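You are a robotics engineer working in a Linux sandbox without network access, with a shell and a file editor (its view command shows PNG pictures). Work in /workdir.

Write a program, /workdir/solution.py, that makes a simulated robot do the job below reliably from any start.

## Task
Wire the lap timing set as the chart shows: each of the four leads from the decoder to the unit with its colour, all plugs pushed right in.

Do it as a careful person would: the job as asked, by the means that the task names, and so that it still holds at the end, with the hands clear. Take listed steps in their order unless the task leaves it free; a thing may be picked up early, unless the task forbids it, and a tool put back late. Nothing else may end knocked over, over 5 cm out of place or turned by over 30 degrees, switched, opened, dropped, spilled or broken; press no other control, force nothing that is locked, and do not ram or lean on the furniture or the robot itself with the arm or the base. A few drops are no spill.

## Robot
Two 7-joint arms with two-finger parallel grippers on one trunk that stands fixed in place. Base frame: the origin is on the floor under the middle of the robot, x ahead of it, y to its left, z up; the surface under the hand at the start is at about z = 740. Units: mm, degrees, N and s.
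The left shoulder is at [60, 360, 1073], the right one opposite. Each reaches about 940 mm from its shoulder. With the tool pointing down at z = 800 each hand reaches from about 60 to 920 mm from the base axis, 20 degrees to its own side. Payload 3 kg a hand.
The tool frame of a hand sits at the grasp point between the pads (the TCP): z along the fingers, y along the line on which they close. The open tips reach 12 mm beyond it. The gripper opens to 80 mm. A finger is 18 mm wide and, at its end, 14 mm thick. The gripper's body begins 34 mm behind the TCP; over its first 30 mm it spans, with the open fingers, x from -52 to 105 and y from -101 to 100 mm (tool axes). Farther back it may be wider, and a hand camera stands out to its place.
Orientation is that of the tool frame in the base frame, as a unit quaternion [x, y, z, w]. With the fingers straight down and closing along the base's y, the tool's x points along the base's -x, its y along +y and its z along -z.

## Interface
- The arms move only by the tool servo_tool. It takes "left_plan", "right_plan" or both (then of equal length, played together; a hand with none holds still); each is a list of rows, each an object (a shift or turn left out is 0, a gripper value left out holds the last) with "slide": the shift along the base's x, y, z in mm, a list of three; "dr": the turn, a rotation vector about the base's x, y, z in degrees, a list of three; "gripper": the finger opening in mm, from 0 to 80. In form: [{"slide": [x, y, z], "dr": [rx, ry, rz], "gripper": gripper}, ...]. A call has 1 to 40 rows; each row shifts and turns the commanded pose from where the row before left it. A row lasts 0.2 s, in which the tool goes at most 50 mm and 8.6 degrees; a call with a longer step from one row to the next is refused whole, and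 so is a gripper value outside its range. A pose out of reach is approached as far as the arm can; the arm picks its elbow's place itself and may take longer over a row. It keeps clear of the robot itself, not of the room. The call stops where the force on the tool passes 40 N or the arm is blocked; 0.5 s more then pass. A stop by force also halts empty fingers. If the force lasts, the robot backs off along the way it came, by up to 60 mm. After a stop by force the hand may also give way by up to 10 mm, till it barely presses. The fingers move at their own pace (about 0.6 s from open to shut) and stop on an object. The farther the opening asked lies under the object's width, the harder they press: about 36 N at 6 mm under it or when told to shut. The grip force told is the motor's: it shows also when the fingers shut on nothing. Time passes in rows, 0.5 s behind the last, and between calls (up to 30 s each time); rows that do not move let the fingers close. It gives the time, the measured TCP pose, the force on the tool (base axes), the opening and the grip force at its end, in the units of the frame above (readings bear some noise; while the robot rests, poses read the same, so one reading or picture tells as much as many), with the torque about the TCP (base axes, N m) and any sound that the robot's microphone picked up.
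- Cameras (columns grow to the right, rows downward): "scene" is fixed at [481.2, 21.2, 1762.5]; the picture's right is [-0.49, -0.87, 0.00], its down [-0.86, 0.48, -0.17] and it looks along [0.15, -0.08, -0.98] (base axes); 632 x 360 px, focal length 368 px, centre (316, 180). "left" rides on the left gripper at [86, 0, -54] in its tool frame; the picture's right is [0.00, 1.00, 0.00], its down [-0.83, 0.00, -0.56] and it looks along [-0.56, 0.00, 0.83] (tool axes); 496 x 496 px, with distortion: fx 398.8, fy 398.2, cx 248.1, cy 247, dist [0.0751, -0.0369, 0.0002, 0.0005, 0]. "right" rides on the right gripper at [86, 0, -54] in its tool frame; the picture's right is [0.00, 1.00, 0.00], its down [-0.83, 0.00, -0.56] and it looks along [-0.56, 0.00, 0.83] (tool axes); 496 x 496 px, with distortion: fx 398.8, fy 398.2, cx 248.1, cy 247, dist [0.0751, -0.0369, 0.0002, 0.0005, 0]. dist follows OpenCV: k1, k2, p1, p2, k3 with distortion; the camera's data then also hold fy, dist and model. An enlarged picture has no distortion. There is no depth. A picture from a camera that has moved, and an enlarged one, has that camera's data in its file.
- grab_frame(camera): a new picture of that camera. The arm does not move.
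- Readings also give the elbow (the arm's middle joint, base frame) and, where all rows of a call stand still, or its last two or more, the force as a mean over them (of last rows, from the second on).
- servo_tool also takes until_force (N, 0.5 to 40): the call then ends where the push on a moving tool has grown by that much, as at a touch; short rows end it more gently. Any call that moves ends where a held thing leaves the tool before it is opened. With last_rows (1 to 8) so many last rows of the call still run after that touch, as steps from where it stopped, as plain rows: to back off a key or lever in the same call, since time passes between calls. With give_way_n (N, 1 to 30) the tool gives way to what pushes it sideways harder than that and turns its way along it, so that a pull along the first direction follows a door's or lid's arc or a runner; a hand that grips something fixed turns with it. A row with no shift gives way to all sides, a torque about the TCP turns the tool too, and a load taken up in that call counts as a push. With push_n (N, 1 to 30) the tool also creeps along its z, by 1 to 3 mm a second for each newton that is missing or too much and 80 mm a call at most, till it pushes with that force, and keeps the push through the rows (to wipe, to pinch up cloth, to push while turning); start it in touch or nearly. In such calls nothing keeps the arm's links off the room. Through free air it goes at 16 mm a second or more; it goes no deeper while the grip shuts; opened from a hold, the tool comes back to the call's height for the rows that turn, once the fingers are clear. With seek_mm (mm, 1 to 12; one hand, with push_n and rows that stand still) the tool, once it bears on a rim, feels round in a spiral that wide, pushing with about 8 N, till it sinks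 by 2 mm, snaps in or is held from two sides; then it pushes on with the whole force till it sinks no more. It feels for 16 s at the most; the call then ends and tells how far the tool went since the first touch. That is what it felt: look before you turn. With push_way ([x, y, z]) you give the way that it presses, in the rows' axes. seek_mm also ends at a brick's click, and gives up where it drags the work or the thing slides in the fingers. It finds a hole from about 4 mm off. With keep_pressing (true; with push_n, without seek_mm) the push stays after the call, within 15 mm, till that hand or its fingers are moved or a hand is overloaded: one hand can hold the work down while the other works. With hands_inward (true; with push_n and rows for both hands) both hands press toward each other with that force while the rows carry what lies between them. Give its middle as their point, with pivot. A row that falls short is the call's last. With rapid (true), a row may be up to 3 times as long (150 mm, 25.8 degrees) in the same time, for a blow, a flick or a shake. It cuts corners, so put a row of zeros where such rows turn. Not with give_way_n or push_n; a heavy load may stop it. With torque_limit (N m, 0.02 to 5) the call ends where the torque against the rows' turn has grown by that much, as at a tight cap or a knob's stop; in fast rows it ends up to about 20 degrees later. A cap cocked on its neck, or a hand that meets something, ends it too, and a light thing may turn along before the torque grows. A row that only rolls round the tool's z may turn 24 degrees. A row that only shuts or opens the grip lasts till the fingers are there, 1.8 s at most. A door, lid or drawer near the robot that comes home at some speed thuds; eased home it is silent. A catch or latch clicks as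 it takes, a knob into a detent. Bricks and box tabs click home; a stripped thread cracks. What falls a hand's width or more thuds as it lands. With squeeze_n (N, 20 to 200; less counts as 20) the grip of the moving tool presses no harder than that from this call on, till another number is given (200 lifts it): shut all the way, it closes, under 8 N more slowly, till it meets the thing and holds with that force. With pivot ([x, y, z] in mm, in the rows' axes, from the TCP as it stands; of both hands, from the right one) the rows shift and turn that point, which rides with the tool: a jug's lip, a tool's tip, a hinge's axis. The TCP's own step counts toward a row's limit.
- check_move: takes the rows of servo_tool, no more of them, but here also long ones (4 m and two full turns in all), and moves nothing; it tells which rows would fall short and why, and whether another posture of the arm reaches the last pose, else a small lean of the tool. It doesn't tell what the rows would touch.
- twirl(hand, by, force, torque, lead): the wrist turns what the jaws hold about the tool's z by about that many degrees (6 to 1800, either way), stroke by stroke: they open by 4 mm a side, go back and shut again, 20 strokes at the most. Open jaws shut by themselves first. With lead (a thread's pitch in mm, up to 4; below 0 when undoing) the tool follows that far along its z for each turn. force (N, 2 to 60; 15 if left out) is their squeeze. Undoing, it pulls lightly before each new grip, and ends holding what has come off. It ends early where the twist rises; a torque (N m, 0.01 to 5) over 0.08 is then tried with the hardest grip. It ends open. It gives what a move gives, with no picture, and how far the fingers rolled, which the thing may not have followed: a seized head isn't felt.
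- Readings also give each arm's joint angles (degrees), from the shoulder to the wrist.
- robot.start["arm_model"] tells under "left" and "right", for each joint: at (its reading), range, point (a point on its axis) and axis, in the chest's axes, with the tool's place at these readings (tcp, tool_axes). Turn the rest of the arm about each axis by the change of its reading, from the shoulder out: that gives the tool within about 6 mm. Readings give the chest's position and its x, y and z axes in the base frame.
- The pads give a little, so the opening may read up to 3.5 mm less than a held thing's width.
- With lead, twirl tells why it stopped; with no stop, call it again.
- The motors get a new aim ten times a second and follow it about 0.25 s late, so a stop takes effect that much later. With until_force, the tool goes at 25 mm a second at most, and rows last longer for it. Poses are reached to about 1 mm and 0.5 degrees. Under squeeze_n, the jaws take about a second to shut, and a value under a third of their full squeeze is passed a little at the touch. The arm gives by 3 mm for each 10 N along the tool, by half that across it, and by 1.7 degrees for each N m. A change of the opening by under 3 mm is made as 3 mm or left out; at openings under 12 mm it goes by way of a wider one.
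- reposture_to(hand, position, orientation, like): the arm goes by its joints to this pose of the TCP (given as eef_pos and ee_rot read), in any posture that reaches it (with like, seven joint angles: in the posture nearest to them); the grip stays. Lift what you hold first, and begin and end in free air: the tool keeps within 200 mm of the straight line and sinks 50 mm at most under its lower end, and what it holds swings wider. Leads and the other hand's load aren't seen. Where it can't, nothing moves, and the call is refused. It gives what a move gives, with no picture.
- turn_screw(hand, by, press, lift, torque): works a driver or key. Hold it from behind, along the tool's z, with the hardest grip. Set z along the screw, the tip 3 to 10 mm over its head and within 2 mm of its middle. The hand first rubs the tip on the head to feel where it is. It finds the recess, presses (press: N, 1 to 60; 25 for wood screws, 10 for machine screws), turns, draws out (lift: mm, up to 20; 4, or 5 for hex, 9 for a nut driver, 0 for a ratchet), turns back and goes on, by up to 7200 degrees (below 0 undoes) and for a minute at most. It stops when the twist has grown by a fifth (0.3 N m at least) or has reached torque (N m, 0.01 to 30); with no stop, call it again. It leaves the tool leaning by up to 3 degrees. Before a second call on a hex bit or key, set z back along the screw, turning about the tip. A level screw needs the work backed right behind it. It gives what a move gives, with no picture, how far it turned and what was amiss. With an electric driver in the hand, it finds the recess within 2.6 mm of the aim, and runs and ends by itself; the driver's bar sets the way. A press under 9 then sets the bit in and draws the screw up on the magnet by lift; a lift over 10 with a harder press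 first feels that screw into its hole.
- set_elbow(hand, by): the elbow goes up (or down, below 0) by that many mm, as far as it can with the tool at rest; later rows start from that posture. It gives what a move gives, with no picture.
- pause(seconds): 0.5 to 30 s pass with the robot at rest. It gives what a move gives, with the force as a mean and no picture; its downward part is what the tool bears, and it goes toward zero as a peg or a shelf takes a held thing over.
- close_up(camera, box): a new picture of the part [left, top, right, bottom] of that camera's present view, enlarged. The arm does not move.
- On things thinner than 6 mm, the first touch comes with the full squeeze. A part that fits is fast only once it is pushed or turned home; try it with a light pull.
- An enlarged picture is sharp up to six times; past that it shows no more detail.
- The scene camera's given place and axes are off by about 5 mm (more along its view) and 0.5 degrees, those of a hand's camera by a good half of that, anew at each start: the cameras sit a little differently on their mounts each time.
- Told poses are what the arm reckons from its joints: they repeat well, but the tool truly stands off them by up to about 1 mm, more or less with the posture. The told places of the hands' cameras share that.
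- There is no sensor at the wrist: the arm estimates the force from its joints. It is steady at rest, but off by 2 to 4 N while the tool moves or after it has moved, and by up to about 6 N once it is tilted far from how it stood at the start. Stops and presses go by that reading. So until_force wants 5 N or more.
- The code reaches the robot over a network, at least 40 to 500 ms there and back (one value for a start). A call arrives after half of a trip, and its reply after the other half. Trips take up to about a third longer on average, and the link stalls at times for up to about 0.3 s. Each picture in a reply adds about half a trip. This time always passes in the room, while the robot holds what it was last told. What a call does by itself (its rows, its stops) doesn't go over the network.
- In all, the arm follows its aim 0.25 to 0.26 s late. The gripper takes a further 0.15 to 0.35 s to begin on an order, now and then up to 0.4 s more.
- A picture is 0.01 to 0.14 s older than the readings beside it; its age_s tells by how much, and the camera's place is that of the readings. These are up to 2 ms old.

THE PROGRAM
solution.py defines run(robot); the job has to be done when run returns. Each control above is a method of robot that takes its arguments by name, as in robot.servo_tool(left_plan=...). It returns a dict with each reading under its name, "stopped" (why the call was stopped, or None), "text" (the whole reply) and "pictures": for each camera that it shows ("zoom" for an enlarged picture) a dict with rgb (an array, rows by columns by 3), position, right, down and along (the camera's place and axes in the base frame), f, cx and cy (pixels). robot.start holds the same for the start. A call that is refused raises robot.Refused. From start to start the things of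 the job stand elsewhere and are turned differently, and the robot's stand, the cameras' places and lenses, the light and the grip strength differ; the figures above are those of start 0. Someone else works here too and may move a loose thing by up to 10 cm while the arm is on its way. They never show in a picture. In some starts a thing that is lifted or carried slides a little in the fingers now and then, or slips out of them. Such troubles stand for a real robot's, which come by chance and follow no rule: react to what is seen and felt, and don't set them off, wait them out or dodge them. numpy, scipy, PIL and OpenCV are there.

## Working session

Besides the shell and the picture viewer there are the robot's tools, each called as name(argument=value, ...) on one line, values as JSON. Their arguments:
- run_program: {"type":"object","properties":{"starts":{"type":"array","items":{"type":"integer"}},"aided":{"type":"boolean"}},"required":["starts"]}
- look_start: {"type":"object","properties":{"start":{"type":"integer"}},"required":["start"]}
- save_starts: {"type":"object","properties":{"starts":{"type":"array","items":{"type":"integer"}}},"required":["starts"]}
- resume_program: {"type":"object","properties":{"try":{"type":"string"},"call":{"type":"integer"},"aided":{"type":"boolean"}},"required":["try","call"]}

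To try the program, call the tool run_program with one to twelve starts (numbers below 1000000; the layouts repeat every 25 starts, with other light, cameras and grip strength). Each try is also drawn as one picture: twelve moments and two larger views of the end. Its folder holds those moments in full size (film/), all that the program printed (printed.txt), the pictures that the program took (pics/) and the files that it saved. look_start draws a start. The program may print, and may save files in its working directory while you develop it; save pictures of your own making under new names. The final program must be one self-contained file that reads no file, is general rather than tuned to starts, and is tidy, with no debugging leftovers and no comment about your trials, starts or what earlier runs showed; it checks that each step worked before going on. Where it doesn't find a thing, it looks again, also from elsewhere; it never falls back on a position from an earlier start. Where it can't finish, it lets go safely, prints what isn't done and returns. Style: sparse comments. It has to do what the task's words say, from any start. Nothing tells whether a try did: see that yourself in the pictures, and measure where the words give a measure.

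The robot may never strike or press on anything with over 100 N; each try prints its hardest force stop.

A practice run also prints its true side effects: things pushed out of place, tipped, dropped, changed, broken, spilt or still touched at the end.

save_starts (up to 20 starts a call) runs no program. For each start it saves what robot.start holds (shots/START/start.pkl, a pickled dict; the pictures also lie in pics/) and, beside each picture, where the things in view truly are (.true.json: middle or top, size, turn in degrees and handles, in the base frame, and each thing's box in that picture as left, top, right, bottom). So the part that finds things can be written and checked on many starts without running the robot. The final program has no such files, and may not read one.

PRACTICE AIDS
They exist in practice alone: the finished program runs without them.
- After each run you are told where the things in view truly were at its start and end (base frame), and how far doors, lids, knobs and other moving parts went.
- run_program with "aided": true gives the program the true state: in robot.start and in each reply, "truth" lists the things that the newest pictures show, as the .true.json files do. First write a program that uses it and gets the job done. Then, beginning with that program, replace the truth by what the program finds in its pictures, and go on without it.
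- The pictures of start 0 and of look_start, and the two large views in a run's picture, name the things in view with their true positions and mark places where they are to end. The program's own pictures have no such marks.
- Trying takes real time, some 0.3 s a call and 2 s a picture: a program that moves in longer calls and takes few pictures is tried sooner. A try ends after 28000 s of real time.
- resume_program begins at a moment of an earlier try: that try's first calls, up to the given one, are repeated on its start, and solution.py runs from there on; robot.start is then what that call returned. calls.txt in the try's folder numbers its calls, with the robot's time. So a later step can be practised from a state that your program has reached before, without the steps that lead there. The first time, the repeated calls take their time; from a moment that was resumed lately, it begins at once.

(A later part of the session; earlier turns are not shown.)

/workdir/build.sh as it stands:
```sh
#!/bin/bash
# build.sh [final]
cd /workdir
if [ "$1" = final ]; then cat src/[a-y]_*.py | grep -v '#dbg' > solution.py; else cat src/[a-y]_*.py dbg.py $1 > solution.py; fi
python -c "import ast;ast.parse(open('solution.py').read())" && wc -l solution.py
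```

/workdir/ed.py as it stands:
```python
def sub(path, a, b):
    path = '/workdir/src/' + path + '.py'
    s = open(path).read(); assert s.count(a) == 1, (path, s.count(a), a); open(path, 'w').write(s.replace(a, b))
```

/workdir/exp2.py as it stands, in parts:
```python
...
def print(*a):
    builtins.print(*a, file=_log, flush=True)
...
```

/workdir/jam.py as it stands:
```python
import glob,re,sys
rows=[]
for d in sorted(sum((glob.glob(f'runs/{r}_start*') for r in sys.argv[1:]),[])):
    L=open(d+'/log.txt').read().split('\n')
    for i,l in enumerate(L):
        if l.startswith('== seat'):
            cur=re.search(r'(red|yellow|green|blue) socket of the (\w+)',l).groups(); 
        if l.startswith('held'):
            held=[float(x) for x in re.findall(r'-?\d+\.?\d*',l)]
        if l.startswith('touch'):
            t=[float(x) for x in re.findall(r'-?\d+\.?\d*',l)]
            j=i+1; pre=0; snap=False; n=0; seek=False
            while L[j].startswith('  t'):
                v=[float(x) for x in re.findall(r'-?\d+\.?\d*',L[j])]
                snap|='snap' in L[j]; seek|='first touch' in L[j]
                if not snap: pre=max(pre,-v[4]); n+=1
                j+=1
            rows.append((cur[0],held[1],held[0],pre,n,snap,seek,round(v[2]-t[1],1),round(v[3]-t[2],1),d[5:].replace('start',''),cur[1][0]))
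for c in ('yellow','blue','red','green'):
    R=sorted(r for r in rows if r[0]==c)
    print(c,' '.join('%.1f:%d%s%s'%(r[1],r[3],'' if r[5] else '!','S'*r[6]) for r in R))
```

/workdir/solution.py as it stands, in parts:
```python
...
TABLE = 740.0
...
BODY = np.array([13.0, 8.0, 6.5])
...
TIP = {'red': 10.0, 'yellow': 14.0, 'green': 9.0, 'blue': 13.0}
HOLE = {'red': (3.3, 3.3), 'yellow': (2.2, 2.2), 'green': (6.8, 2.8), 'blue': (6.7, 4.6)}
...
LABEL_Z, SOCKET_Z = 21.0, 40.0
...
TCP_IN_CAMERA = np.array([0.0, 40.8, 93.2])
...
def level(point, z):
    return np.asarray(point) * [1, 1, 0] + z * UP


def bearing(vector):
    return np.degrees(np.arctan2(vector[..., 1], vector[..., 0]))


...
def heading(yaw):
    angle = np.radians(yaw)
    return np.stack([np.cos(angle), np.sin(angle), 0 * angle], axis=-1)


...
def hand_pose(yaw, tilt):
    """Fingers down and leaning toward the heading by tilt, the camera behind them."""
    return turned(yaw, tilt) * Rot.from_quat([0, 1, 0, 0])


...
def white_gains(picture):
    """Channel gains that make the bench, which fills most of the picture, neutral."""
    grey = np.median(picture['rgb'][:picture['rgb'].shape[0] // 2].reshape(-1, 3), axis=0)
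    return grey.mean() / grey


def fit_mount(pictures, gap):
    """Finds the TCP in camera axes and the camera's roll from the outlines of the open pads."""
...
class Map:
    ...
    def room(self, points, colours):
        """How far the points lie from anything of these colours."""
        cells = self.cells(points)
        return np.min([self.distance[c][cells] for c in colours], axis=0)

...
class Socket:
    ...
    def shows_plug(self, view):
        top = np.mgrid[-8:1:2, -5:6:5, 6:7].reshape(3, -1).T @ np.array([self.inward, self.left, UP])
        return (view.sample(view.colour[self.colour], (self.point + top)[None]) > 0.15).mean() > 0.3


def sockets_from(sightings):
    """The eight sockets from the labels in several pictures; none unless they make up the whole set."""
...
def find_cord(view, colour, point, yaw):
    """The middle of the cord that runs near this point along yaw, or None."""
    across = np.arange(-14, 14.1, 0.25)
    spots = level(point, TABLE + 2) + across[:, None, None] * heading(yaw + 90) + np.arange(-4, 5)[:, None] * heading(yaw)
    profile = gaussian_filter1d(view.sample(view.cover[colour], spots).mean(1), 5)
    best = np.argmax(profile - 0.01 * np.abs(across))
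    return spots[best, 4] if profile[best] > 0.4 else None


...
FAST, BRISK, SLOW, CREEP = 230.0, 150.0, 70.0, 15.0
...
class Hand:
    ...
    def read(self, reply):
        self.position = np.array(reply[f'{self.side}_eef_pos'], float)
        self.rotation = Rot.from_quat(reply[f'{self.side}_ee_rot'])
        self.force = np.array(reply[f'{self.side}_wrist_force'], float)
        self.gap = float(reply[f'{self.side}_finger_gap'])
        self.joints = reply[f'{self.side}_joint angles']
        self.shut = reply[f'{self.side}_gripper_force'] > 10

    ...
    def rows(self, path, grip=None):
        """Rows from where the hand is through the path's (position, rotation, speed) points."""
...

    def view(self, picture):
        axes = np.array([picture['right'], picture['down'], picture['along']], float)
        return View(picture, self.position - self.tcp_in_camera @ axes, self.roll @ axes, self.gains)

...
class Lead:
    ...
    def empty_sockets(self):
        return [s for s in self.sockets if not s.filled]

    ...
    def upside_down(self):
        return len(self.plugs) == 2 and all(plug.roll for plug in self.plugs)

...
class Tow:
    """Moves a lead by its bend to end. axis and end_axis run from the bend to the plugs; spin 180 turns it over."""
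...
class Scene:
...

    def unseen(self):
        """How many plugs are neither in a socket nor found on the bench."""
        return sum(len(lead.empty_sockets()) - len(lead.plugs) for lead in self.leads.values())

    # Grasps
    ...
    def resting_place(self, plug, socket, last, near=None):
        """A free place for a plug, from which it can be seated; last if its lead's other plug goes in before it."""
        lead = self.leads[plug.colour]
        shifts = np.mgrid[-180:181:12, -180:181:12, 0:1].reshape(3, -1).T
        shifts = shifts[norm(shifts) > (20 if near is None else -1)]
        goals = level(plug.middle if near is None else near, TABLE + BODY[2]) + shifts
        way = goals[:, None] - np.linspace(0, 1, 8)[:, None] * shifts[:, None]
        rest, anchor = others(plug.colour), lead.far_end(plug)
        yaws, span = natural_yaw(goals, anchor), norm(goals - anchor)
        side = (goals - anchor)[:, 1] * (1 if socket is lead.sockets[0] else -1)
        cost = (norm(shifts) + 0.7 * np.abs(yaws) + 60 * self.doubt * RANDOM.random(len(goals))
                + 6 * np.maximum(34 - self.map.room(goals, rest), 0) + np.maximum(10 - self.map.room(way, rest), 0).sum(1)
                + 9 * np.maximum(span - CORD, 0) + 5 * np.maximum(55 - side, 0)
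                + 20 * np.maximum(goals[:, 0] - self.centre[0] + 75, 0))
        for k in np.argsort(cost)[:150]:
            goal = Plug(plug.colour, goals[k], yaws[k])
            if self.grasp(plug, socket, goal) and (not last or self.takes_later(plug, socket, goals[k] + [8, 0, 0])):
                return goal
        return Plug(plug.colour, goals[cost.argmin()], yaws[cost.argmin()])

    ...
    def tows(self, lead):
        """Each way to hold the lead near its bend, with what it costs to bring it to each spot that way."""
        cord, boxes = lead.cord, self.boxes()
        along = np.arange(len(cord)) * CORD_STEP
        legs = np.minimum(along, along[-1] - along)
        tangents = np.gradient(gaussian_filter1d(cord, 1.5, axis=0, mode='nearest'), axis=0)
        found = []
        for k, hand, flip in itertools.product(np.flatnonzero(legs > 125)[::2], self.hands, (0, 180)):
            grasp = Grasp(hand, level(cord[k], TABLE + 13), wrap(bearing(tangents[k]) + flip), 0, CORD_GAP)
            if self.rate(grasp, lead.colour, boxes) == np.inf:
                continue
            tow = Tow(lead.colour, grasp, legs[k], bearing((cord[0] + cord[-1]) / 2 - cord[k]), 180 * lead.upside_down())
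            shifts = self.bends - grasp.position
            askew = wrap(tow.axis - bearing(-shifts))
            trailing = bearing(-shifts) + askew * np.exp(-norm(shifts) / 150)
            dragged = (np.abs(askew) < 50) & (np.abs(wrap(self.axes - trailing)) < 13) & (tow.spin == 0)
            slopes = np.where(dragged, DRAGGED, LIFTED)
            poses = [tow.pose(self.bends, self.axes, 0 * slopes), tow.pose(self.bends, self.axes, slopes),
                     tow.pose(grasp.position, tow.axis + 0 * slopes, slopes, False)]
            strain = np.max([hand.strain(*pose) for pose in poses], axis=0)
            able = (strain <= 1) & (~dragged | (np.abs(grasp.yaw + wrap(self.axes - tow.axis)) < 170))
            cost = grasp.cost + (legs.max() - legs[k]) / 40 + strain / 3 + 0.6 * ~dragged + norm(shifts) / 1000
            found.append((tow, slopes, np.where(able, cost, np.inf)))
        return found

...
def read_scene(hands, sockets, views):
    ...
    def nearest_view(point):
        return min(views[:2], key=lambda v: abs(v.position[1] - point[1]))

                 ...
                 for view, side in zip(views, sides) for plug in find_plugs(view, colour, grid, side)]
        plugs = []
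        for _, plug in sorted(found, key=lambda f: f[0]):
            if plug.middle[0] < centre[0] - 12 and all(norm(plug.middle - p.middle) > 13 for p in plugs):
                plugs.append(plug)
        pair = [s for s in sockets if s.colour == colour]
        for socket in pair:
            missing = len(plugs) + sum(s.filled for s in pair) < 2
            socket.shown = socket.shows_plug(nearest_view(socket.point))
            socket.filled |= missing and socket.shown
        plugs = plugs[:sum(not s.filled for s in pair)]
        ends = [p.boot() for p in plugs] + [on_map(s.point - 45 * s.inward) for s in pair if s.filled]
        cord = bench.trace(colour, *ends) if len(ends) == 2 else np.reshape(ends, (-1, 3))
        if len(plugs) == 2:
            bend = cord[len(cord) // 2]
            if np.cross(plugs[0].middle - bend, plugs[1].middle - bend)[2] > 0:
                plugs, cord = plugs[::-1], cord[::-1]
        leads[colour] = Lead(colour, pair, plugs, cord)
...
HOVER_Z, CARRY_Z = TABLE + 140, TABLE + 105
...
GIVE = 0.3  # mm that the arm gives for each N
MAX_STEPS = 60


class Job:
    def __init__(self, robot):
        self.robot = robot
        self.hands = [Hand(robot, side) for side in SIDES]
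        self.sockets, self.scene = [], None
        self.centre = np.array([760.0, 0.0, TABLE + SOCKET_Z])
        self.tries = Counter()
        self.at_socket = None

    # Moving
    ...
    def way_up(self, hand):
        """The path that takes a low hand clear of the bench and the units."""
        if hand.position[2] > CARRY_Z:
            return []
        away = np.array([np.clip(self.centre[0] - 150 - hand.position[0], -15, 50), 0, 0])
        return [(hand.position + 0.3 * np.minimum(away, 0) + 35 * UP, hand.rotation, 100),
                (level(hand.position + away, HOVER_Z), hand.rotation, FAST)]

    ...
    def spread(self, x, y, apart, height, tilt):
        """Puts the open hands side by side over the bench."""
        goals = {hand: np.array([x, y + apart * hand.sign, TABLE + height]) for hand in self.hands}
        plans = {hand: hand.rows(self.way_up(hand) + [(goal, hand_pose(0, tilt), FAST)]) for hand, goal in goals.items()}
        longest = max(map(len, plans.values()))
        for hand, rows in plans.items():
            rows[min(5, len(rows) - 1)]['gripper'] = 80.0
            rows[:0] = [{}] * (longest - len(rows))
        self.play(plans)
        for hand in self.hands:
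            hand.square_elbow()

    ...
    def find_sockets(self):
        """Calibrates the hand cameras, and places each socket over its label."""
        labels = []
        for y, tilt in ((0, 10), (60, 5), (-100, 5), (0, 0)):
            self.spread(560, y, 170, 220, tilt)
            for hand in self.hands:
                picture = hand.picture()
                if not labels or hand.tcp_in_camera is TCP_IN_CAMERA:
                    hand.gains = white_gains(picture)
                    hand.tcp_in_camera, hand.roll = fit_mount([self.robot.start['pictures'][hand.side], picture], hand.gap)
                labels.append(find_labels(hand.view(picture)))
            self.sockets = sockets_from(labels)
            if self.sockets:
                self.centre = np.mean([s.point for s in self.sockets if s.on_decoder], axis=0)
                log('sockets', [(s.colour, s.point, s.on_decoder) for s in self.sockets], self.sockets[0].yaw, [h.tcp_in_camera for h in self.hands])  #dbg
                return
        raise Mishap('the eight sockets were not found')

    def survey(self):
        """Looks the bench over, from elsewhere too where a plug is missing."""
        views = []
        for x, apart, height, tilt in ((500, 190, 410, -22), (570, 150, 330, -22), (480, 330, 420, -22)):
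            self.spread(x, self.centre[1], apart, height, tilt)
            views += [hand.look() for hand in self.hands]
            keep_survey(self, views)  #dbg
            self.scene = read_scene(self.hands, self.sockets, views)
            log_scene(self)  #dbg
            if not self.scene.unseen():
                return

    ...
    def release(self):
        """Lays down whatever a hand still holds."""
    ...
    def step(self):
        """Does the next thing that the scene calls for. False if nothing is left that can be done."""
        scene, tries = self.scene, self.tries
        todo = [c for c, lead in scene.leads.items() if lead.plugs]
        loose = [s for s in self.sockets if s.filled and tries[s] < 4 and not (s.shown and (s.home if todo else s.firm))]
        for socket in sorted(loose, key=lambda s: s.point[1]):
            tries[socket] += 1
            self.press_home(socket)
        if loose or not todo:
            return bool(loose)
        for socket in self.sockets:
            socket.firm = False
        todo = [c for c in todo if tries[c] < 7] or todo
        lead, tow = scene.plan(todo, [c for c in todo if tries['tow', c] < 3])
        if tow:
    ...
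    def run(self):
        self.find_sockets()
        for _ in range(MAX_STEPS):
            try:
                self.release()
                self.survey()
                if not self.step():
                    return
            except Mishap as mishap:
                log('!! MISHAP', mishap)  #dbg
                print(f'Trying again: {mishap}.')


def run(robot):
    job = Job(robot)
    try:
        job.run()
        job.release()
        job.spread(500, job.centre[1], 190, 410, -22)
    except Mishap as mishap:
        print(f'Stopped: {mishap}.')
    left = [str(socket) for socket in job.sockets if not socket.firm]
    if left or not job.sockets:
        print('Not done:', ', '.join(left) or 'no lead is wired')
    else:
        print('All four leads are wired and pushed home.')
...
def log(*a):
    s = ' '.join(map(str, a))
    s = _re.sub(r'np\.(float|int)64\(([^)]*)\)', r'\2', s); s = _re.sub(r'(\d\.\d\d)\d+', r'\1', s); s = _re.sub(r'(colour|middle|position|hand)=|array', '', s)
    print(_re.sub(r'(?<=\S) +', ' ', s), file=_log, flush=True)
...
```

```bash
cd /workdir; python - <<'E'
from ed import sub
sub('f_plan', "            socket.shown = socket.shows_plug(nearest_view(socket.point))\n", "            socket.shown = any(socket.shows_plug(view) for view in views)\n")
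sub('f_plan', """    def unseen(self):
        \"\"\"How many plugs are neither in a socket nor found on the bench.\"\"\"
        return sum(len(lead.empty_sockets()) - len(lead.plugs) for lead in self.leads.values())
""", """    def unseen(self):
        \"\"\"How many plugs showed neither in a socket nor on the bench.\"\"\"
        return sum(not (s.filled and s.shown) for s in self.sockets) - sum(len(o.plugs) for o in self.leads.values())
""")
sub('g_job', """        self.sockets, self.scene = [], None
        self.centre = np.array([760.0, 0.0, TABLE + SOCKET_Z])
        self.tries = Counter()
        self.at_socket = None
""", """        self.sockets, self.tries = [], Counter()
        self.centre = self.scene = self.at_socket = None
""")
sub('g_job', """        if hand.position[2] > CARRY_Z:
            return []
""", """        if hand.position[2] > CARRY_Z or not self.sockets:
            return []
""")
sub('g_job', """        plans = {hand: hand.rows(self.way_up(hand) + [(goal, hand_pose(0, tilt), FAST)]) for hand, goal in goals.items()}
""", """        plans = {hand: hand.rows(self.way_up(hand) + [(goals[hand], hand_pose(0, tilt), FAST)]) for hand in goals}
""")
sub('g_job', """                if not labels or hand.tcp_in_camera is TCP_IN_CAMERA:
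                    hand.gains = white_gains(picture)
                    hand.tcp_in_camera, hand.roll = fit_mount([self.robot.start['pictures'][hand.side], picture], hand.gap)
""", """                if len(labels) < len(self.hands):
                    hand.calibrate(picture)
""")
sub('e_arm', """    def view(self, picture):
""", """    def calibrate(self, picture):
        \"\"\"Finds the camera's colour cast and its place on the hand, from a picture with the fingers open.\"\"\"
        self.gains = white_gains(picture)
        self.tcp_in_camera, self.roll = fit_mount([self.robot.start['pictures'][self.side], picture], self.gap)

    def view(self, picture):
""")
sub('g_job', """        for x, apart, height, tilt in ((500, 190, 410, -22), (570, 150, 330, -22), (480, 330, 420, -22)):
            self.spread(x, self.centre[1], apart, height, tilt)
""", """        for x, apart, height in OUTLOOKS:
            self.spread(x, self.centre[1], apart, height, -22)
""")
sub('g_job', "MAX_STEPS = 60\n", "OUTLOOKS = ((500, 190, 410), (570, 150, 330), (480, 330, 420))  # ahead, to each side, and over the bench\nMAX_STEPS = 60\n")
sub('g_job', """                if not self.step():
                    return
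            except Mishap as mishap:
                log('!! MISHAP', mishap)  #dbg
                print(f'Trying again: {mishap}.')
""", """                if not self.step():
                    return
            except Mishap as mishap:
                log('!! MISHAP', mishap)  #dbg
                print(f'Trying again: {mishap}.')
        self.release()
        self.survey()
""")
sub('g_job', """        job.run()
        job.release()
        job.spread(500, job.centre[1], 190, 410, -22)
""", """        job.run()
""")
sub('g_job', "    left = [str(socket) for socket in job.sockets if not socket.firm]\n", "    left = [str(socket) for socket in job.sockets if not (socket.firm and socket.shown)]\n")
E
./build.sh final; python -m pyflakes solution.py 2>&1 | head; awk 'length>120{print FILENAME": "FNR": "length}' solution.py; for n in $(grep -oE '^[A-Z_]+(, [A-Z_]+)* =' solution.py | tr -d ',='); do c=$(grep -cw $n solution.py); [ $c -lt 2 ] && echo unused $n; done; for n in $(grep -oE 'def [a-z_]+' solution.py | cut -c5-); do c=$(grep -ow $n solution.py | wc -l); [ $c -lt 2 ] && echo unused def $n; done; grep -n '#' solution.py
```

```text
1320 solution.py
python3.13: No module named pyflakes
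solution.py: 496: 122
solution.py: 809: 122
solution.py: 856: 121
solution.py: 1267: 121
unused def __post_init__
unused def __str__
18:# The kit, in mm. A plug's frame: origin in the middle of its body, x toward the tip, z up.
30:# The hand: camera axes in the tool frame, the TCP in camera axes, and the outline of a pad.
81:# ---------------------------------------------------------------- seeing
383:            # A short cut over another lead: go by way of the farthest bit of this colour.
502:# ---------------------------------------------------------------- moving
620:# ---------------------------------------------------------------- planning
626:# A lead laid down by its bend: (ahead, left, room wanted) of points on it, the plugs last.
735:    # Grasps
772:    # Moving one plug
843:    # Moving a whole lead, and the order of work
952:# ---------------------------------------------------------------- the job
955:FIRM = 26.0  # N: well over what a plug needs, and under what the grip bears
956:GIVE = 0.3  # mm that the arm gives for each N
957:OUTLOOKS = ((500, 190, 410), (570, 150, 330), (480, 330, 420))  # ahead, to each side, and over the bench
968:    # Moving
1041:    # Looking
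1069:    # Taking and laying down
1130:    # Making room
1143:            self.robot.pause(seconds=4)  # till the plugs have stopped swinging
1162:    # Plugging in
1196:        spare = 0 if socket.tall else 12  # degrees that the hand can come upright before it meets the housing
1261:    # Deciding
```

```bash
cd /workdir; python - <<'E'
from ed import sub
sub('g_job', "            self.sockets = sockets_from(labels)\n", "            self.sockets = sockets_from(labels[-2:]) or sockets_from(labels)\n")
sub('d_near', """    spots = level(point, TABLE + 2) + across[:, None, None] * heading(yaw + 90) + np.arange(-4, 5)[:, None] * heading(yaw)
""", """    along = np.arange(-4, 5)[:, None] * heading(yaw)
    spots = level(point, TABLE + 2) + across[:, None, None] * heading(yaw + 90) + along
""")
sub('f_plan', """                + 6 * np.maximum(34 - self.map.room(goals, rest), 0) + np.maximum(10 - self.map.room(way, rest), 0).sum(1)
""", """                + 6 * np.maximum(34 - self.map.room(goals, rest), 0)
                + np.maximum(10 - self.map.room(way, rest), 0).sum(1)
""")
sub('f_plan', """            tow = Tow(lead.colour, grasp, legs[k], bearing((cord[0] + cord[-1]) / 2 - cord[k]), 180 * lead.upside_down())
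""", """            axis = bearing((cord[0] + cord[-1]) / 2 - cord[k])
            tow = Tow(lead.colour, grasp, legs[k], axis, 180 * lead.upside_down())
""")
sub('g_job', """        loose = [s for s in self.sockets if s.filled and tries[s] < 4 and not (s.shown and (s.home if todo else s.firm))]
""", """        loose = [s for s in self.sockets
                 if s.filled and tries[s] < 4 and not (s.shown and (s.home if todo else s.firm))]
""")
E
./build.sh final; python - <<'E'
import ast,re
s=open('/workdir/solution.py').read(); t=ast.parse(s)
for n in t.body:
    if isinstance(n,(ast.Import,ast.ImportFrom)):
        for a in n.names:
            nm=a.asname or a.name
            if len(re.findall(r'\b'+nm+r'\b',s))<2: print('unused',nm)
for f in ast.walk(t):
    if isinstance(f,ast.FunctionDef):
        st={n.id for n in ast.walk(f) if isinstance(n,ast.Name) and isinstance(n.ctx,ast.Store)}|{a.arg for a in f.args.args}
        ld={n.id for n in ast.walk(f) if isinstance(n,ast.Name) and isinstance(n.ctx,ast.Load)}
        if st-ld-{'_','self'}: print(f.name,st-ld)
print([l for l in s.split('\n') if len(l)>120], 'log' , re.findall(r'\blog\w*\(',s), 'open(' in s)
E
./build.sh
```

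```text
1324 solution.py
[] log ['log(', 'log('] False
1367 solution.py
```

run_program(starts=[242,243,244,245,246,247,248,249,1352,1361,1373,1374])

```text
start 242: the program ran to its end; ended at 531 s after 302 calls; force stops 0; side effects: none; picture: runs/025_start242/film.png
truly, at the start (base frame, mm): red lead middle [594.0, -131.0, 743.0]; red plug middle [688.0, -62.0, 746.0], turned -69.0 degrees; red plug middle [714.0, -127.0, 746.0], turned -69.0 degrees; yellow lead middle [561.0, 283.0, 743.0]; yellow plug middle [681.0, 301.0, 746.0], turned -99.0 degrees; yellow plug middle [670.0, 231.0, 746.0], turned -99.0 degrees; blue lead middle [542.0, 59.0, 743.0]; blue plug middle [661.0, 75.0, 746.0], turned -99.0 degrees; blue plug middle [650.0, 6.0, 746.0], turned -99.0 degrees; green lead middle [491.0, -278.0, 743.0]; green plug middle [569.0, -189.0, 746.0], turned -58.0 degrees; green plug middle [605.0, -249.0, 746.0], turned -58.0 degrees
truly, at the end (base frame, mm): red lead middle [654.0, 134.0, 765.0]; red plug middle [752.0, 250.0, 780.0], turned -90.0 degrees; red plug middle [752.0, 15.0, 780.0], turned -90.0 degrees; yellow lead middle [641.0, 105.0, 759.0]; yellow plug middle [754.0, 150.0, 780.0], turned -90.0 degrees; yellow plug middle [754.0, 55.0, 780.0], turned -90.0 degrees; blue lead middle [641.0, -119.0, 760.0]; blue plug middle [754.0, -65.0, 780.0], turned -90.0 degrees; blue plug middle [754.0, -170.0, 780.0], turned -90.0 degrees; green lead middle [658.0, -150.0, 760.0]; green plug middle [752.0, -25.0, 780.0], turned -90.0 degrees; green plug middle [752.0, -275.0, 780.0], turned -90.0 degrees
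Trying again: something is in the way of the blue plug.
Trying again: something is in the way of the blue plug.
Trying again: something is in the way of the blue plug.
All four leads are wired and pushed home.

start 243: the program ran to its end; ended at 413 s after 242 calls; force stops 0; side effects: none; picture: runs/025_start243/film.png
truly, at the start (base frame, mm): red lead middle [600.0, -229.0, 745.0]; red plug middle [714.0, -205.0, 746.0], turned -94.0 degrees; red plug middle [709.0, -274.0, 746.0], turned -94.0 degrees; yellow lead middle [588.0, 131.0, 743.0]; yellow plug middle [682.0, 207.0, 746.0], turned -68.0 degrees; yellow plug middle [708.0, 142.0, 746.0], turned -68.0 degrees; blue lead middle [535.0, -108.0, 744.0]; blue plug middle [633.0, -30.0, 746.0], turned -67.0 degrees; blue plug middle [649.0, -98.0, 746.0], turned -67.0 degrees; green lead middle [478.0, -193.0, 744.0]; green plug middle [595.0, -196.0, 746.0], turned -106.0 degrees; green plug middle [576.0, -261.0, 746.0], turned -109.0 degrees
truly, at the end (base frame, mm): red lead middle [653.0, 33.0, 764.0]; red plug middle [752.0, 150.0, 780.0], turned -90.0 degrees; red plug middle [752.0, -85.0, 780.0], turned -90.0 degrees; yellow lead middle [641.0, 1.0, 759.0]; yellow plug middle [754.0, 50.0, 780.0], turned -90.0 degrees; yellow plug middle [754.0, -45.0, 780.0], turned -90.0 degrees; blue lead middle [641.0, -222.0, 760.0]; blue plug middle [754.0, -164.0, 780.0], turned -90.0 degrees; blue plug middle [754.0, -270.0, 780.0], turned -90.0 degrees; green lead middle [657.0, -250.0, 764.0]; green plug middle [752.0, -125.0, 780.0], turned -90.0 degrees; green plug middle [752.0, -375.0, 780.0], turned -90.0 degrees
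All four leads are wired and pushed home.

start 244: the program ran to its end; ended at 474 s after 269 calls; force stops 0; side effects: none; picture: runs/025_start244/film.png
truly, at the start (base frame, mm): red lead middle [592.0, -116.0, 743.0]; red plug middle [675.0, -31.0, 746.0], turned -61.0 degrees; red plug middle [709.0, -92.0, 746.0], turned -61.0 degrees; yellow lead middle [485.0, 80.0, 744.0]; yellow plug middle [586.0, 149.0, 746.0], turned -70.0 degrees; yellow plug middle [603.0, 88.0, 747.0], turned -71.0 degrees; blue lead middle [590.0, 77.0, 743.0]; blue plug middle [710.0, 89.0, 746.0], turned -102.0 degrees; blue plug middle [695.0, 20.0, 746.0], turned -100.0 degrees; green lead middle [486.0, -246.0, 743.0]; green plug middle [596.0, -200.0, 746.0], turned -84.0 degrees; green plug middle [603.0, -269.0, 746.0], turned -84.0 degrees
truly, at the end (base frame, mm): red lead middle [654.0, 132.0, 760.0]; red plug middle [752.0, 250.0, 780.0], turned -88.0 degrees; red plug middle [752.0, 15.0, 780.0], turned -91.0 degrees; yellow lead middle [641.0, 101.0, 760.0]; yellow plug middle [754.0, 150.0, 780.0], turned -90.0 degrees; yellow plug middle [754.0, 55.0, 780.0], turned -90.0 degrees; blue lead middle [641.0, -117.0, 761.0]; blue plug middle [753.0, -65.0, 780.0], turned -90.0 degrees; blue plug middle [754.0, -170.0, 780.0], turned -90.0 degrees; green lead middle [658.0, -150.0, 760.0]; green plug middle [752.0, -25.0, 780.0], turned -90.0 degrees; green plug middle [752.0, -275.0, 780.0], turned -90.0 degrees
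Trying again: stopped in row 6 (right hand): the held thing left the tool; the commanded pose is now the measured one.
All four leads are wired and pushed home.

start 245: the program ran to its end; ended at 420 s after 228 calls; force stops 0; side effects: none; picture: runs/025_start245/film.png
truly, at the start (base frame, mm): red lead middle [583.0, -14.0, 743.0]; red plug middle [701.0, -30.0, 746.0], turned -115.0 degrees; red plug middle [672.0, -94.0, 746.0], turned -115.0 degrees; yellow lead middle [489.0, 167.0, 743.0]; yellow plug middle [601.0, 212.0, 746.0], turned -85.0 degrees; yellow plug middle [608.0, 143.0, 746.0], turned -85.0 degrees; blue lead middle [539.0, 81.0, 743.0]; blue plug middle [658.0, 102.0, 746.0], turned -97.0 degrees; blue plug middle [650.0, 33.0, 746.0], turned -97.0 degrees; green lead middle [554.0, -219.0, 743.0]; green plug middle [668.0, -186.0, 746.0], turned -91.0 degrees; green plug middle [667.0, -256.0, 746.0], turned -91.0 degrees
truly, at the end (base frame, mm): red lead middle [654.0, 133.0, 765.0]; red plug middle [752.0, 250.0, 780.0], turned -90.0 degrees; red plug middle [752.0, 15.0, 780.0], turned -90.0 degrees; yellow lead middle [641.0, 104.0, 759.0]; yellow plug middle [754.0, 150.0, 780.0], turned -90.0 degrees; yellow plug middle [754.0, 55.0, 780.0], turned -90.0 degrees; blue lead middle [641.0, -116.0, 760.0]; blue plug middle [754.0, -65.0, 780.0], turned -90.0 degrees; blue plug middle [754.0, -170.0, 780.0], turned -90.0 degrees; green lead middle [658.0, -150.0, 760.0]; green plug middle [752.0, -24.0, 780.0], turned -90.0 degrees; green plug middle [752.0, -275.0, 780.0], turned -90.0 degrees
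All four leads are wired and pushed home.

start 246: the program ran to its end; ended at 436 s after 218 calls; force stops 0; side effects: none; picture: runs/025_start246/film.png
truly, at the start (base frame, mm): red lead middle [518.0, -68.0, 743.0]; red plug middle [628.0, -25.0, 746.0], turned -86.0 degrees; red plug middle [633.0, -94.0, 746.0], turned -86.0 degrees; yellow lead middle [504.0, 165.0, 743.0]; yellow plug middle [603.0, 235.0, 746.0], turned -72.0 degrees; yellow plug middle [625.0, 169.0, 746.0], turned -72.0 degrees; blue lead middle [563.0, 47.0, 743.0]; blue plug middle [678.0, 85.0, 746.0], turned -89.0 degrees; blue plug middle [679.0, 15.0, 746.0], turned -89.0 degrees; green lead middle [588.0, -154.0, 743.0]; green plug middle [703.0, -124.0, 746.0], turned -93.0 degrees; green plug middle [700.0, -194.0, 746.0], turned -93.0 degrees
truly, at the end (base frame, mm): red lead middle [654.0, 133.0, 765.0]; red plug middle [752.0, 250.0, 780.0], turned -90.0 degrees; red plug middle [752.0, 15.0, 780.0], turned -90.0 degrees; yellow lead middle [641.0, 101.0, 759.0]; yellow plug middle [754.0, 150.0, 780.0], turned -90.0 degrees; yellow plug middle [754.0, 55.0, 780.0], turned -90.0 degrees; blue lead middle [641.0, -119.0, 760.0]; blue plug middle [754.0, -65.0, 780.0], turned -90.0 degrees; blue plug middle [754.0, -170.0, 780.0], turned -90.0 degrees; green lead middle [658.0, -150.0, 760.0]; green plug middle [752.0, -24.0, 780.0], turned -90.0 degrees; green plug middle [752.0, -274.0, 780.0], turned -90.0 degrees
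All four leads are wired and pushed home.

start 247: the program ran to its end; ended at 551 s after 281 calls; force stops 0; side effects: none; picture: runs/025_start247/film.png
truly, at the start (base frame, mm): red lead middle [567.0, -73.0, 743.0]; red plug middle [683.0, -46.0, 746.0], turned -94.0 degrees; red plug middle [678.0, -116.0, 746.0], turned -94.0 degrees; yellow lead middle [468.0, 136.0, 743.0]; yellow plug middle [584.0, 168.0, 746.0], turned -91.0 degrees; yellow plug middle [583.0, 98.0, 746.0], turned -91.0 degrees; blue lead middle [582.0, 68.0, 744.0]; blue plug middle [700.0, 82.0, 746.0], turned -101.0 degrees; blue plug middle [687.0, 13.0, 746.0], turned -101.0 degrees; green lead middle [492.0, -259.0, 743.0]; green plug middle [589.0, -191.0, 746.0], turned -72.0 degrees; green plug middle [611.0, -257.0, 746.0], turned -72.0 degrees; wiring chart middle [951.0, -45.0, 926.0], turned -90.0 degrees
truly, at the end (base frame, mm): red lead middle [654.0, 133.0, 765.0]; red plug middle [752.0, 250.0, 780.0], turned -90.0 degrees; red plug middle [752.0, 15.0, 780.0], turned -90.0 degrees; yellow lead middle [640.0, 99.0, 760.0]; yellow plug middle [754.0, 150.0, 780.0], turned -90.0 degrees; yellow plug middle [754.0, 55.0, 780.0], turned -90.0 degrees; blue lead middle [642.0, -118.0, 760.0]; blue plug middle [754.0, -64.0, 780.0], turned -90.0 degrees; blue plug middle [754.0, -169.0, 780.0], turned -90.0 degrees; green lead middle [659.0, -150.0, 760.0]; green plug middle [752.0, -24.0, 780.0], turned -90.0 degrees; green plug middle [752.0, -275.0, 780.0], turned -90.0 degrees
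All four leads are wired and pushed home.

start 248: the program ran to its end; ended at 447 s after 244 calls; force stops 0; side effects: none; picture: runs/025_start248/film.png
truly, at the start (base frame, mm): red lead middle [558.0, -60.0, 743.0]; red plug middle [675.0, -72.0, 746.0], turned -114.0 degrees; red plug middle [647.0, -136.0, 746.0], turned -114.0 degrees; yellow lead middle [602.0, 207.0, 743.0]; yellow plug middle [713.0, 255.0, 746.0], turned -84.0 degrees; yellow plug middle [721.0, 185.0, 746.0], turned -84.0 degrees; blue lead middle [528.0, 82.0, 743.0]; blue plug middle [648.0, 72.0, 746.0], turned -112.0 degrees; blue plug middle [622.0, 7.0, 746.0], turned -112.0 degrees; green lead middle [466.0, -118.0, 743.0]; green plug middle [583.0, -98.0, 746.0], turned -97.0 degrees; green plug middle [574.0, -167.0, 746.0], turned -97.0 degrees
truly, at the end (base frame, mm): red lead middle [653.0, 132.0, 765.0]; red plug middle [752.0, 250.0, 780.0], turned -90.0 degrees; red plug middle [752.0, 15.0, 780.0], turned -91.0 degrees; yellow lead middle [641.0, 101.0, 759.0]; yellow plug middle [754.0, 150.0, 780.0], turned -90.0 degrees; yellow plug middle [754.0, 55.0, 780.0], turned -89.0 degrees; blue lead middle [641.0, -119.0, 760.0]; blue plug middle [754.0, -65.0, 780.0], turned -90.0 degrees; blue plug middle [754.0, -170.0, 780.0], turned -90.0 degrees; green lead middle [658.0, -150.0, 760.0]; green plug middle [752.0, -25.0, 780.0], turned -90.0 degrees; green plug middle [752.0, -275.0, 780.0], turned -90.0 degrees
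All four leads are wired and pushed home.

start 249: the program ran to its end; ended at 414 s after 239 calls; force stops 0; side effects: none; picture: runs/025_start249/film.png
truly, at the start (base frame, mm): red lead middle [605.0, -172.0, 743.0]; red plug middle [720.0, -140.0, 746.0], turned -92.0 degrees; red plug middle [718.0, -210.0, 746.0], turned -92.0 degrees; yellow lead middle [519.0, 173.0, 743.0]; yellow plug middle [638.0, 174.0, 746.0], turned -106.0 degrees; yellow plug middle [621.0, 103.0, 747.0], turned -110.0 degrees; blue lead middle [576.0, 66.0, 743.0]; blue plug middle [688.0, 22.0, 746.0], turned -129.0 degrees; blue plug middle [645.0, -33.0, 746.0], turned -128.0 degrees; green lead middle [583.0, -449.0, 743.0]; green plug middle [658.0, -358.0, 746.0], turned -56.0 degrees; green plug middle [697.0, -416.0, 746.0], turned -56.0 degrees
truly, at the end (base frame, mm): red lead middle [655.0, 32.0, 760.0]; red plug middle [752.0, 150.0, 780.0], turned -90.0 degrees; red plug middle [752.0, -85.0, 780.0], turned -90.0 degrees; yellow lead middle [641.0, 1.0, 760.0]; yellow plug middle [754.0, 50.0, 780.0], turned -90.0 degrees; yellow plug middle [754.0, -45.0, 780.0], turned -90.0 degrees; blue lead middle [641.0, -218.0, 760.0]; blue plug middle [754.0, -165.0, 780.0], turned -90.0 degrees; blue plug middle [754.0, -270.0, 780.0], turned -90.0 degrees; green lead middle [658.0, -250.0, 760.0]; green plug middle [752.0, -125.0, 780.0], turned -90.0 degrees; green plug middle [752.0, -375.0, 780.0], turned -90.0 degrees
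All four leads are wired and pushed home.

start 1352: the program ran to its end; ended at 479 s after 270 calls; force stops 0; side effects: none; picture: runs/025_start1352/film.png
truly, at the start (base frame, mm): red lead middle [530.0, -178.0, 743.0]; red plug middle [614.0, -94.0, 746.0], turned -62.0 degrees; red plug middle [647.0, -156.0, 746.0], turned -62.0 degrees; yellow lead middle [574.0, 126.0, 743.0]; yellow plug middle [684.0, 175.0, 746.0], turned -83.0 degrees; yellow plug middle [693.0, 106.0, 746.0], turned -83.0 degrees; blue lead middle [561.0, -55.0, 743.0]; blue plug middle [654.0, 22.0, 746.0], turned -68.0 degrees; blue plug middle [681.0, -43.0, 746.0], turned -68.0 degrees; green lead middle [602.0, -403.0, 743.0]; green plug middle [711.0, -358.0, 746.0], turned -85.0 degrees; green plug middle [718.0, -428.0, 746.0], turned -85.0 degrees
truly, at the end (base frame, mm): red lead middle [654.0, 33.0, 765.0]; red plug middle [752.0, 150.0, 780.0], turned -90.0 degrees; red plug middle [752.0, -85.0, 780.0], turned -90.0 degrees; yellow lead middle [641.0, 1.0, 759.0]; yellow plug middle [754.0, 50.0, 780.0], turned -89.0 degrees; yellow plug middle [754.0, -45.0, 780.0], turned -90.0 degrees; blue lead middle [641.0, -218.0, 760.0]; blue plug middle [754.0, -165.0, 780.0], turned -90.0 degrees; blue plug middle [754.0, -270.0, 780.0], turned -90.0 degrees; green lead middle [659.0, -250.0, 760.0]; green plug middle [752.0, -124.0, 780.0], turned -90.0 degrees; green plug middle [752.0, -375.0, 780.0], turned -90.0 degrees
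Trying again: the plug did not enter the yellow socket of the decoder.
All four leads are wired and pushed home.

start 1361: the program ran to its end; ended at 508 s after 276 calls; force stops 0; side effects: none; picture: runs/025_start1361/film.png
truly, at the start (base frame, mm): red lead middle [578.0, -24.0, 743.0]; red plug middle [689.0, 9.0, 746.0], turned -90.0 degrees; red plug middle [693.0, -60.0, 746.0], turned -92.0 degrees; yellow lead middle [450.0, 247.0, 743.0]; yellow plug middle [568.0, 274.0, 746.0], turned -94.0 degrees; yellow plug middle [563.0, 204.0, 746.0], turned -94.0 degrees; blue lead middle [531.0, 59.0, 745.0]; blue plug middle [647.0, 127.0, 746.0], turned -69.0 degrees; blue plug middle [632.0, 62.0, 746.0], turned -63.0 degrees; green lead middle [496.0, -20.0, 744.0]; green plug middle [612.0, -41.0, 746.0], turned -115.0 degrees; green plug middle [580.0, -104.0, 746.0], turned -119.0 degrees; wiring chart middle [952.0, 75.0, 926.0], turned -90.0 degrees
truly, at the end (base frame, mm): red lead middle [654.0, 183.0, 765.0]; red plug middle [752.0, 300.0, 780.0], turned -90.0 degrees; red plug middle [752.0, 65.0, 780.0], turned -90.0 degrees; yellow lead middle [641.0, 155.0, 759.0]; yellow plug middle [754.0, 200.0, 780.0], turned -90.0 degrees; yellow plug middle [754.0, 105.0, 780.0], turned -90.0 degrees; blue lead middle [641.0, -68.0, 760.0]; blue plug middle [754.0, -15.0, 780.0], turned -90.0 degrees; blue plug middle [754.0, -119.0, 780.0], turned -90.0 degrees; green lead middle [658.0, -100.0, 760.0]; green plug middle [751.0, 25.0, 780.0], turned -90.0 degrees; green plug middle [752.0, -225.0, 780.0], turned -90.0 degrees
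All four leads are wired and pushed home.

start 1373: the program ran to its end; ended at 364 s after 218 calls; force stops 0; side effects: none; picture: runs/025_start1373/film.png
truly, at the start (base frame, mm): red lead middle [558.0, -60.0, 743.0]; red plug middle [675.0, -72.0, 746.0], turned -114.0 degrees; red plug middle [647.0, -136.0, 746.0], turned -114.0 degrees; yellow lead middle [602.0, 207.0, 743.0]; yellow plug middle [713.0, 255.0, 746.0], turned -84.0 degrees; yellow plug middle [721.0, 185.0, 746.0], turned -84.0 degrees; blue lead middle [528.0, 82.0, 743.0]; blue plug middle [648.0, 72.0, 746.0], turned -112.0 degrees; blue plug middle [622.0, 7.0, 746.0], turned -112.0 degrees; green lead middle [466.0, -118.0, 743.0]; green plug middle [583.0, -98.0, 746.0], turned -97.0 degrees; green plug middle [574.0, -167.0, 746.0], turned -97.0 degrees
truly, at the end (base frame, mm): red lead middle [654.0, 132.0, 765.0]; red plug middle [752.0, 250.0, 780.0], turned -90.0 degrees; red plug middle [752.0, 15.0, 780.0], turned -90.0 degrees; yellow lead middle [641.0, 102.0, 759.0]; yellow plug middle [754.0, 150.0, 780.0], turned -90.0 degrees; yellow plug middle [754.0, 55.0, 780.0], turned -90.0 degrees; blue lead middle [641.0, -119.0, 760.0]; blue plug middle [754.0, -65.0, 780.0], turned -90.0 degrees; blue plug middle [754.0, -170.0, 780.0], turned -90.0 degrees; green lead middle [658.0, -150.0, 760.0]; green plug middle [752.0, -25.0, 780.0], turned -90.0 degrees; green plug middle [751.0, -275.0, 780.0], turned -90.0 degrees
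All four leads are wired and pushed home.

start 1374: the program ran to its end; ended at 394 s after 219 calls; force stops 0; side effects: none; picture: runs/025_start1374/film.png
truly, at the start (base frame, mm): red lead middle [605.0, -172.0, 743.0]; red plug middle [720.0, -140.0, 746.0], turned -91.0 degrees; red plug middle [718.0, -210.0, 746.0], turned -91.0 degrees; yellow lead middle [519.0, 173.0, 743.0]; yellow plug middle [638.0, 175.0, 746.0], turned -106.0 degrees; yellow plug middle [621.0, 103.0, 747.0], turned -110.0 degrees; blue lead middle [576.0, 66.0, 743.0]; blue plug middle [688.0, 22.0, 746.0], turned -129.0 degrees; blue plug middle [645.0, -33.0, 746.0], turned -128.0 degrees; green lead middle [584.0, -449.0, 743.0]; green plug middle [659.0, -357.0, 746.0], turned -56.0 degrees; green plug middle [697.0, -416.0, 746.0], turned -56.0 degrees
truly, at the end (base frame, mm): red lead middle [654.0, 33.0, 765.0]; red plug middle [752.0, 150.0, 780.0], turned -90.0 degrees; red plug middle [752.0, -85.0, 780.0], turned -90.0 degrees; yellow lead middle [641.0, 1.0, 759.0]; yellow plug middle [754.0, 50.0, 780.0], turned -90.0 degrees; yellow plug middle [754.0, -45.0, 780.0], turned -90.0 degrees; blue lead middle [641.0, -218.0, 760.0]; blue plug middle [754.0, -165.0, 780.0], turned -90.0 degrees; blue plug middle [754.0, -270.0, 780.0], turned -90.0 degrees; green lead middle [659.0, -250.0, 760.0]; green plug middle [752.0, -125.0, 780.0], turned -90.0 degrees; green plug middle [752.0, -375.0, 780.0], turned -90.0 degrees
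All four leads are wired and pushed home.
```

```bash
cd /workdir; python rep.py 025 | cut -c1-200; F() { sed -e 's/ j \[[^]]*\] ely [0-9]*//' | cut -c1-180; }; grep -B8 'in the way' runs/025_start242/log.txt | F | grep -v '^plan'| head -32; python jam.py 025
```

```text
242: tb Y Y rr R R G G B[something is in the way of the blue plug] B[something is in the way of the blue plug] B[something is in the way of the blue plug] rb B B pg pb pb pg pr py py pr => All four le
243: tr^ G G B B Y Y R rr rr R pg pb pb pg pr py py pr => All four lea
244: ty^ tb rr R R G[stopped in row 6 (right hand): the held thing] G G rb B B{nosnap} Y Y pg pb pb pg pr py py pr => All four lea
245: tb^ Y Y R R G G B rb B pg pb pb pg pr py py pr => All four lea
246: tr G G B B Y Y R R pg pb pb pg pr py py pr => All four lea
247: tb^ Y Y rr R R G G rb rb B rb rb B pg pb pb pg pr py py pr => All four lea
248: tr^ G G B B Y Y tr tr^ R R pg pb pb pg pr py py pr => All four lea
249: ty tr G G ty B B R R Y Y pg pb pb pg pr py py pr => All four lea
1352: tb Y[the plug did not enter the yellow socket of t] Y Y R R rg G G rb B{nosnap} pb B pg pb pb pg pr py py pr => All four lea
1361: tb Y Y tg^ tb tb^ rr R R G G B B pg pb pb pg pr py py pr => All four lea
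1373: tb Y Y R R G G B B pg pb pb pg pr py py pr => All four lea
1374: tr G G B B Y Y R R pg pb pb pg pr py py pr => All four lea
scene 11 b -- (517,77,2,0.03) (560,53,21,0.04) L376 u
== seat Plug('blue', ([560.9, 53.9, 746.5]), yaw=21.04, roll=0.0, misfit=0.03) blue socket of the unit [ 766.3 -167.3 780. ] right
  t264.2 r [561.2 53.2 880.3] F [-1.5 1.7 0.9] g 27.6 0.1 
seen Plug('blue', ([560. , 52.2, 746.5]), yaw=23.42, roll=0.0, misfit=0.02)
grasp Grasp(right, ([549.9, 47.8, 756.4]), yaw=23.42, tilt=30.0, gap=27.0, cost=1.34)
  t267.1 r [549.6 48.1 772.5] F [-1.9 -0.2 1.2] g 27.6 0.1 
  t268.7 r [550.7 47.4 763.6] F [-2.9 -1.1 1.6] g 27.6 0.1 ["stopped in row 5 (right hand): the force on the tool changed by as much as was asked; the commanded pose now lies on th
!! MISHAP something is in the way of the blue plug
--
scene 13 b -- (517,77,1,0.03) (560,52,21,0.04) L376 u
== seat Plug('blue', ([560.8, 52.7, 746.5]), yaw=21.01, roll=0.0, misfit=0.03) blue socket of the unit [ 766.3 -167.3 780. ] right
  t285.9 r [560.5 51. 880.6] F [-1.5 1.8 0.4] g 26.9 0.0 
seen Plug('blue', ([560.2, 52.4, 746.5]), yaw=23.38, roll=0.0, misfit=0.02)
grasp Grasp(right, ([550.1, 48. , 756.4]), yaw=23.38, tilt=30.0, gap=27.0, cost=1.34)
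  t288.7 r [549.5 47.9 772.5] F [-1. -0.6 2.2] g 26.9 0.2 
  t290.3 r [550.1 48.1 763.5] F [0.2 0.1 2.6] g 26.9 0.1 ["stopped in row 5 (right hand): the force on the tool changed by as much as was asked; the commanded pose now lies on the 
!! MISHAP something is in the way of the blue plug
--
scene 15 b -- (516,78,1,0.03) (560,53,20,0.04) L372 u
== seat Plug('blue', ([560.9, 53.3, 746.5]), yaw=20.94, roll=0.0, misfit=0.04) blue socket of the unit [ 766.3 -167.3 780. ] right
  t307.4 r [561.4 52.8 879.5] F [-1. 1.6 3. ] g 27.6 0.0 
seen Plug('blue', ([559.9, 52.6, 746.5]), yaw=23.34, roll=0.0, misfit=0.02)
grasp Grasp(right, ([549.8, 48.2, 756.4]), yaw=23.34, tilt=30.0, gap=27.0, cost=1.31)
  t310.5 r [549.9 49. 772.4] F [-1. 0.6 -0.2] g 27.6 0.1 
  t312.1 r [550.1 47.6 763.5] F [-2.3 1.2 1.7] g 27.6 0.0 ["stopped in row 5 (right hand): the force on the tool changed by as much as was asked; the commanded pose now lies on the
!! MISHAP something is in the way of the blue plug
yellow -1.2:14 -1.1:8 -1.0:5 -0.6:13 -0.5:14 -0.3:13 -0.3:6 -0.2:10 -0.1:13 -0.1:14 -0.1:9 -0.1:15 -0.1:14 0.0:15 0.1:12 0.1:11 0.2:16 0.3:5 0.4:13 0.6:10 0.8:13 0.9:13 3.4:21S 3.6:19
blue -1.0:18 -1.0:10 -0.7:10 -0.4:17 -0.1:13 0.0:4 0.0:5 0.0:5 0.0:6 0.0:8 0.0:10 0.0:11 0.0:11 0.0:11 0.0:11 0.0:11 0.0:12 0.0:13 0.0:13 0.0:14 0.0:18 0.0:21! 0.0:26! 4.9:18
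red -7.4:15 -2.2:10 -0.7:9 -0.4:7 -0.1:8 0.0:9 0.0:10 0.0:14 0.2:8 0.2:7 0.3:13 0.3:6 0.4:13 0.4:11 0.5:9 0.9:5 1.1:8 1.3:7 1.4:10 1.4:0 2.3:10 2.4:11 2.6:13 2.8:9
green -1.1:7 -0.7:13 -0.7:11 -0.5:7 -0.5:11 -0.5:13 -0.5:12 -0.1:7 -0.1:8 -0.0:7 0.0:12 0.0:15 0.2:8 0.3:14 0.4:16 0.5:14 0.8:12 0.8:17 0.9:14 1.0:10 1.2:9 1.4:16 2.5:0 4.1:11
```

```bash
cd /workdir; python - <<'E'
from ed import sub
sub('f_plan', """        return boxes + [(p.middle, BODY, p.yaw) for lead in self.leads.values() for p in lead.plugs
                        if p is not without]
""", """        loose = [p for lead in self.leads.values() for p in lead.plugs if p is not without]
        boxes += [(p.middle + BODY[0] * heading(p.yaw), [TIP[p.colour], *HOLE[p.colour]], p.yaw) for p in loose]
        return boxes + [(p.middle, BODY, p.yaw) for p in loose]
""")
E
./build.sh final; grep -nE 'dbg|open\(|pickle|imwrite|truth' solution.py; sed -n '/# Deciding/,$p' solution.py; cp solution.py final_v3.py
```

```text
1325 solution.py
    # Deciding

    def step(self):
        """Does the next thing that the scene calls for. False if nothing is left that can be done."""
        scene, tries = self.scene, self.tries
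        todo = [c for c, lead in scene.leads.items() if lead.plugs]
        loose = [s for s in self.sockets
                 if s.filled and tries[s] < 4 and not (s.shown and (s.home if todo else s.firm))]
        for socket in sorted(loose, key=lambda s: s.point[1]):
            tries[socket] += 1
            self.press_home(socket)
        if loose or not todo:
            return bool(loose)
        for socket in self.sockets:
            socket.firm = False
        todo = [c for c in todo if tries[c] < 7] or todo
        lead, tow = scene.plan(todo, [c for c in todo if tries['tow', c] < 3])
        if tow:
            tries['tow', tow.colour] += 1
            self.tow(tow)
            return True
        tries[lead.colour] += 1
        scene.doubt = np.clip(0.5 * (tries[lead.colour] - 3), 0, 2)
        plug, socket = scene.first_move(lead)
        for second in lead.plugs:
            goal = lead.sockets[socket is lead.sockets[0]]
            if second is not plug and tries[lead.colour] < 3 and not scene.takes_later(second, goal, second.middle):
                self.relay(second, goal, True)
                return True
        grasp = scene.grasp(plug, socket)
        if grasp and tries[lead.colour] % 4:
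            self.seat(plug, socket, grasp)
        else:
            self.relay(plug, socket, False)
        return True

    def run(self):
        self.find_sockets()
        for _ in range(MAX_STEPS):
            try:
                self.release()
                self.survey()
                if not self.step():
                    return
            except Mishap as mishap:
                print(f'Trying again: {mishap}.')
        self.release()
        self.survey()


def run(robot):
    job = Job(robot)
    try:
        job.run()
    except Mishap as mishap:
        print(f'Stopped: {mishap}.')
    left = [str(socket) for socket in job.sockets if not (socket.firm and socket.shown)]
    if left or not job.sockets:
        print('Not done:', ', '.join(left) or 'no lead is wired')
    else:
        print('All four leads are wired and pushed home.')
```

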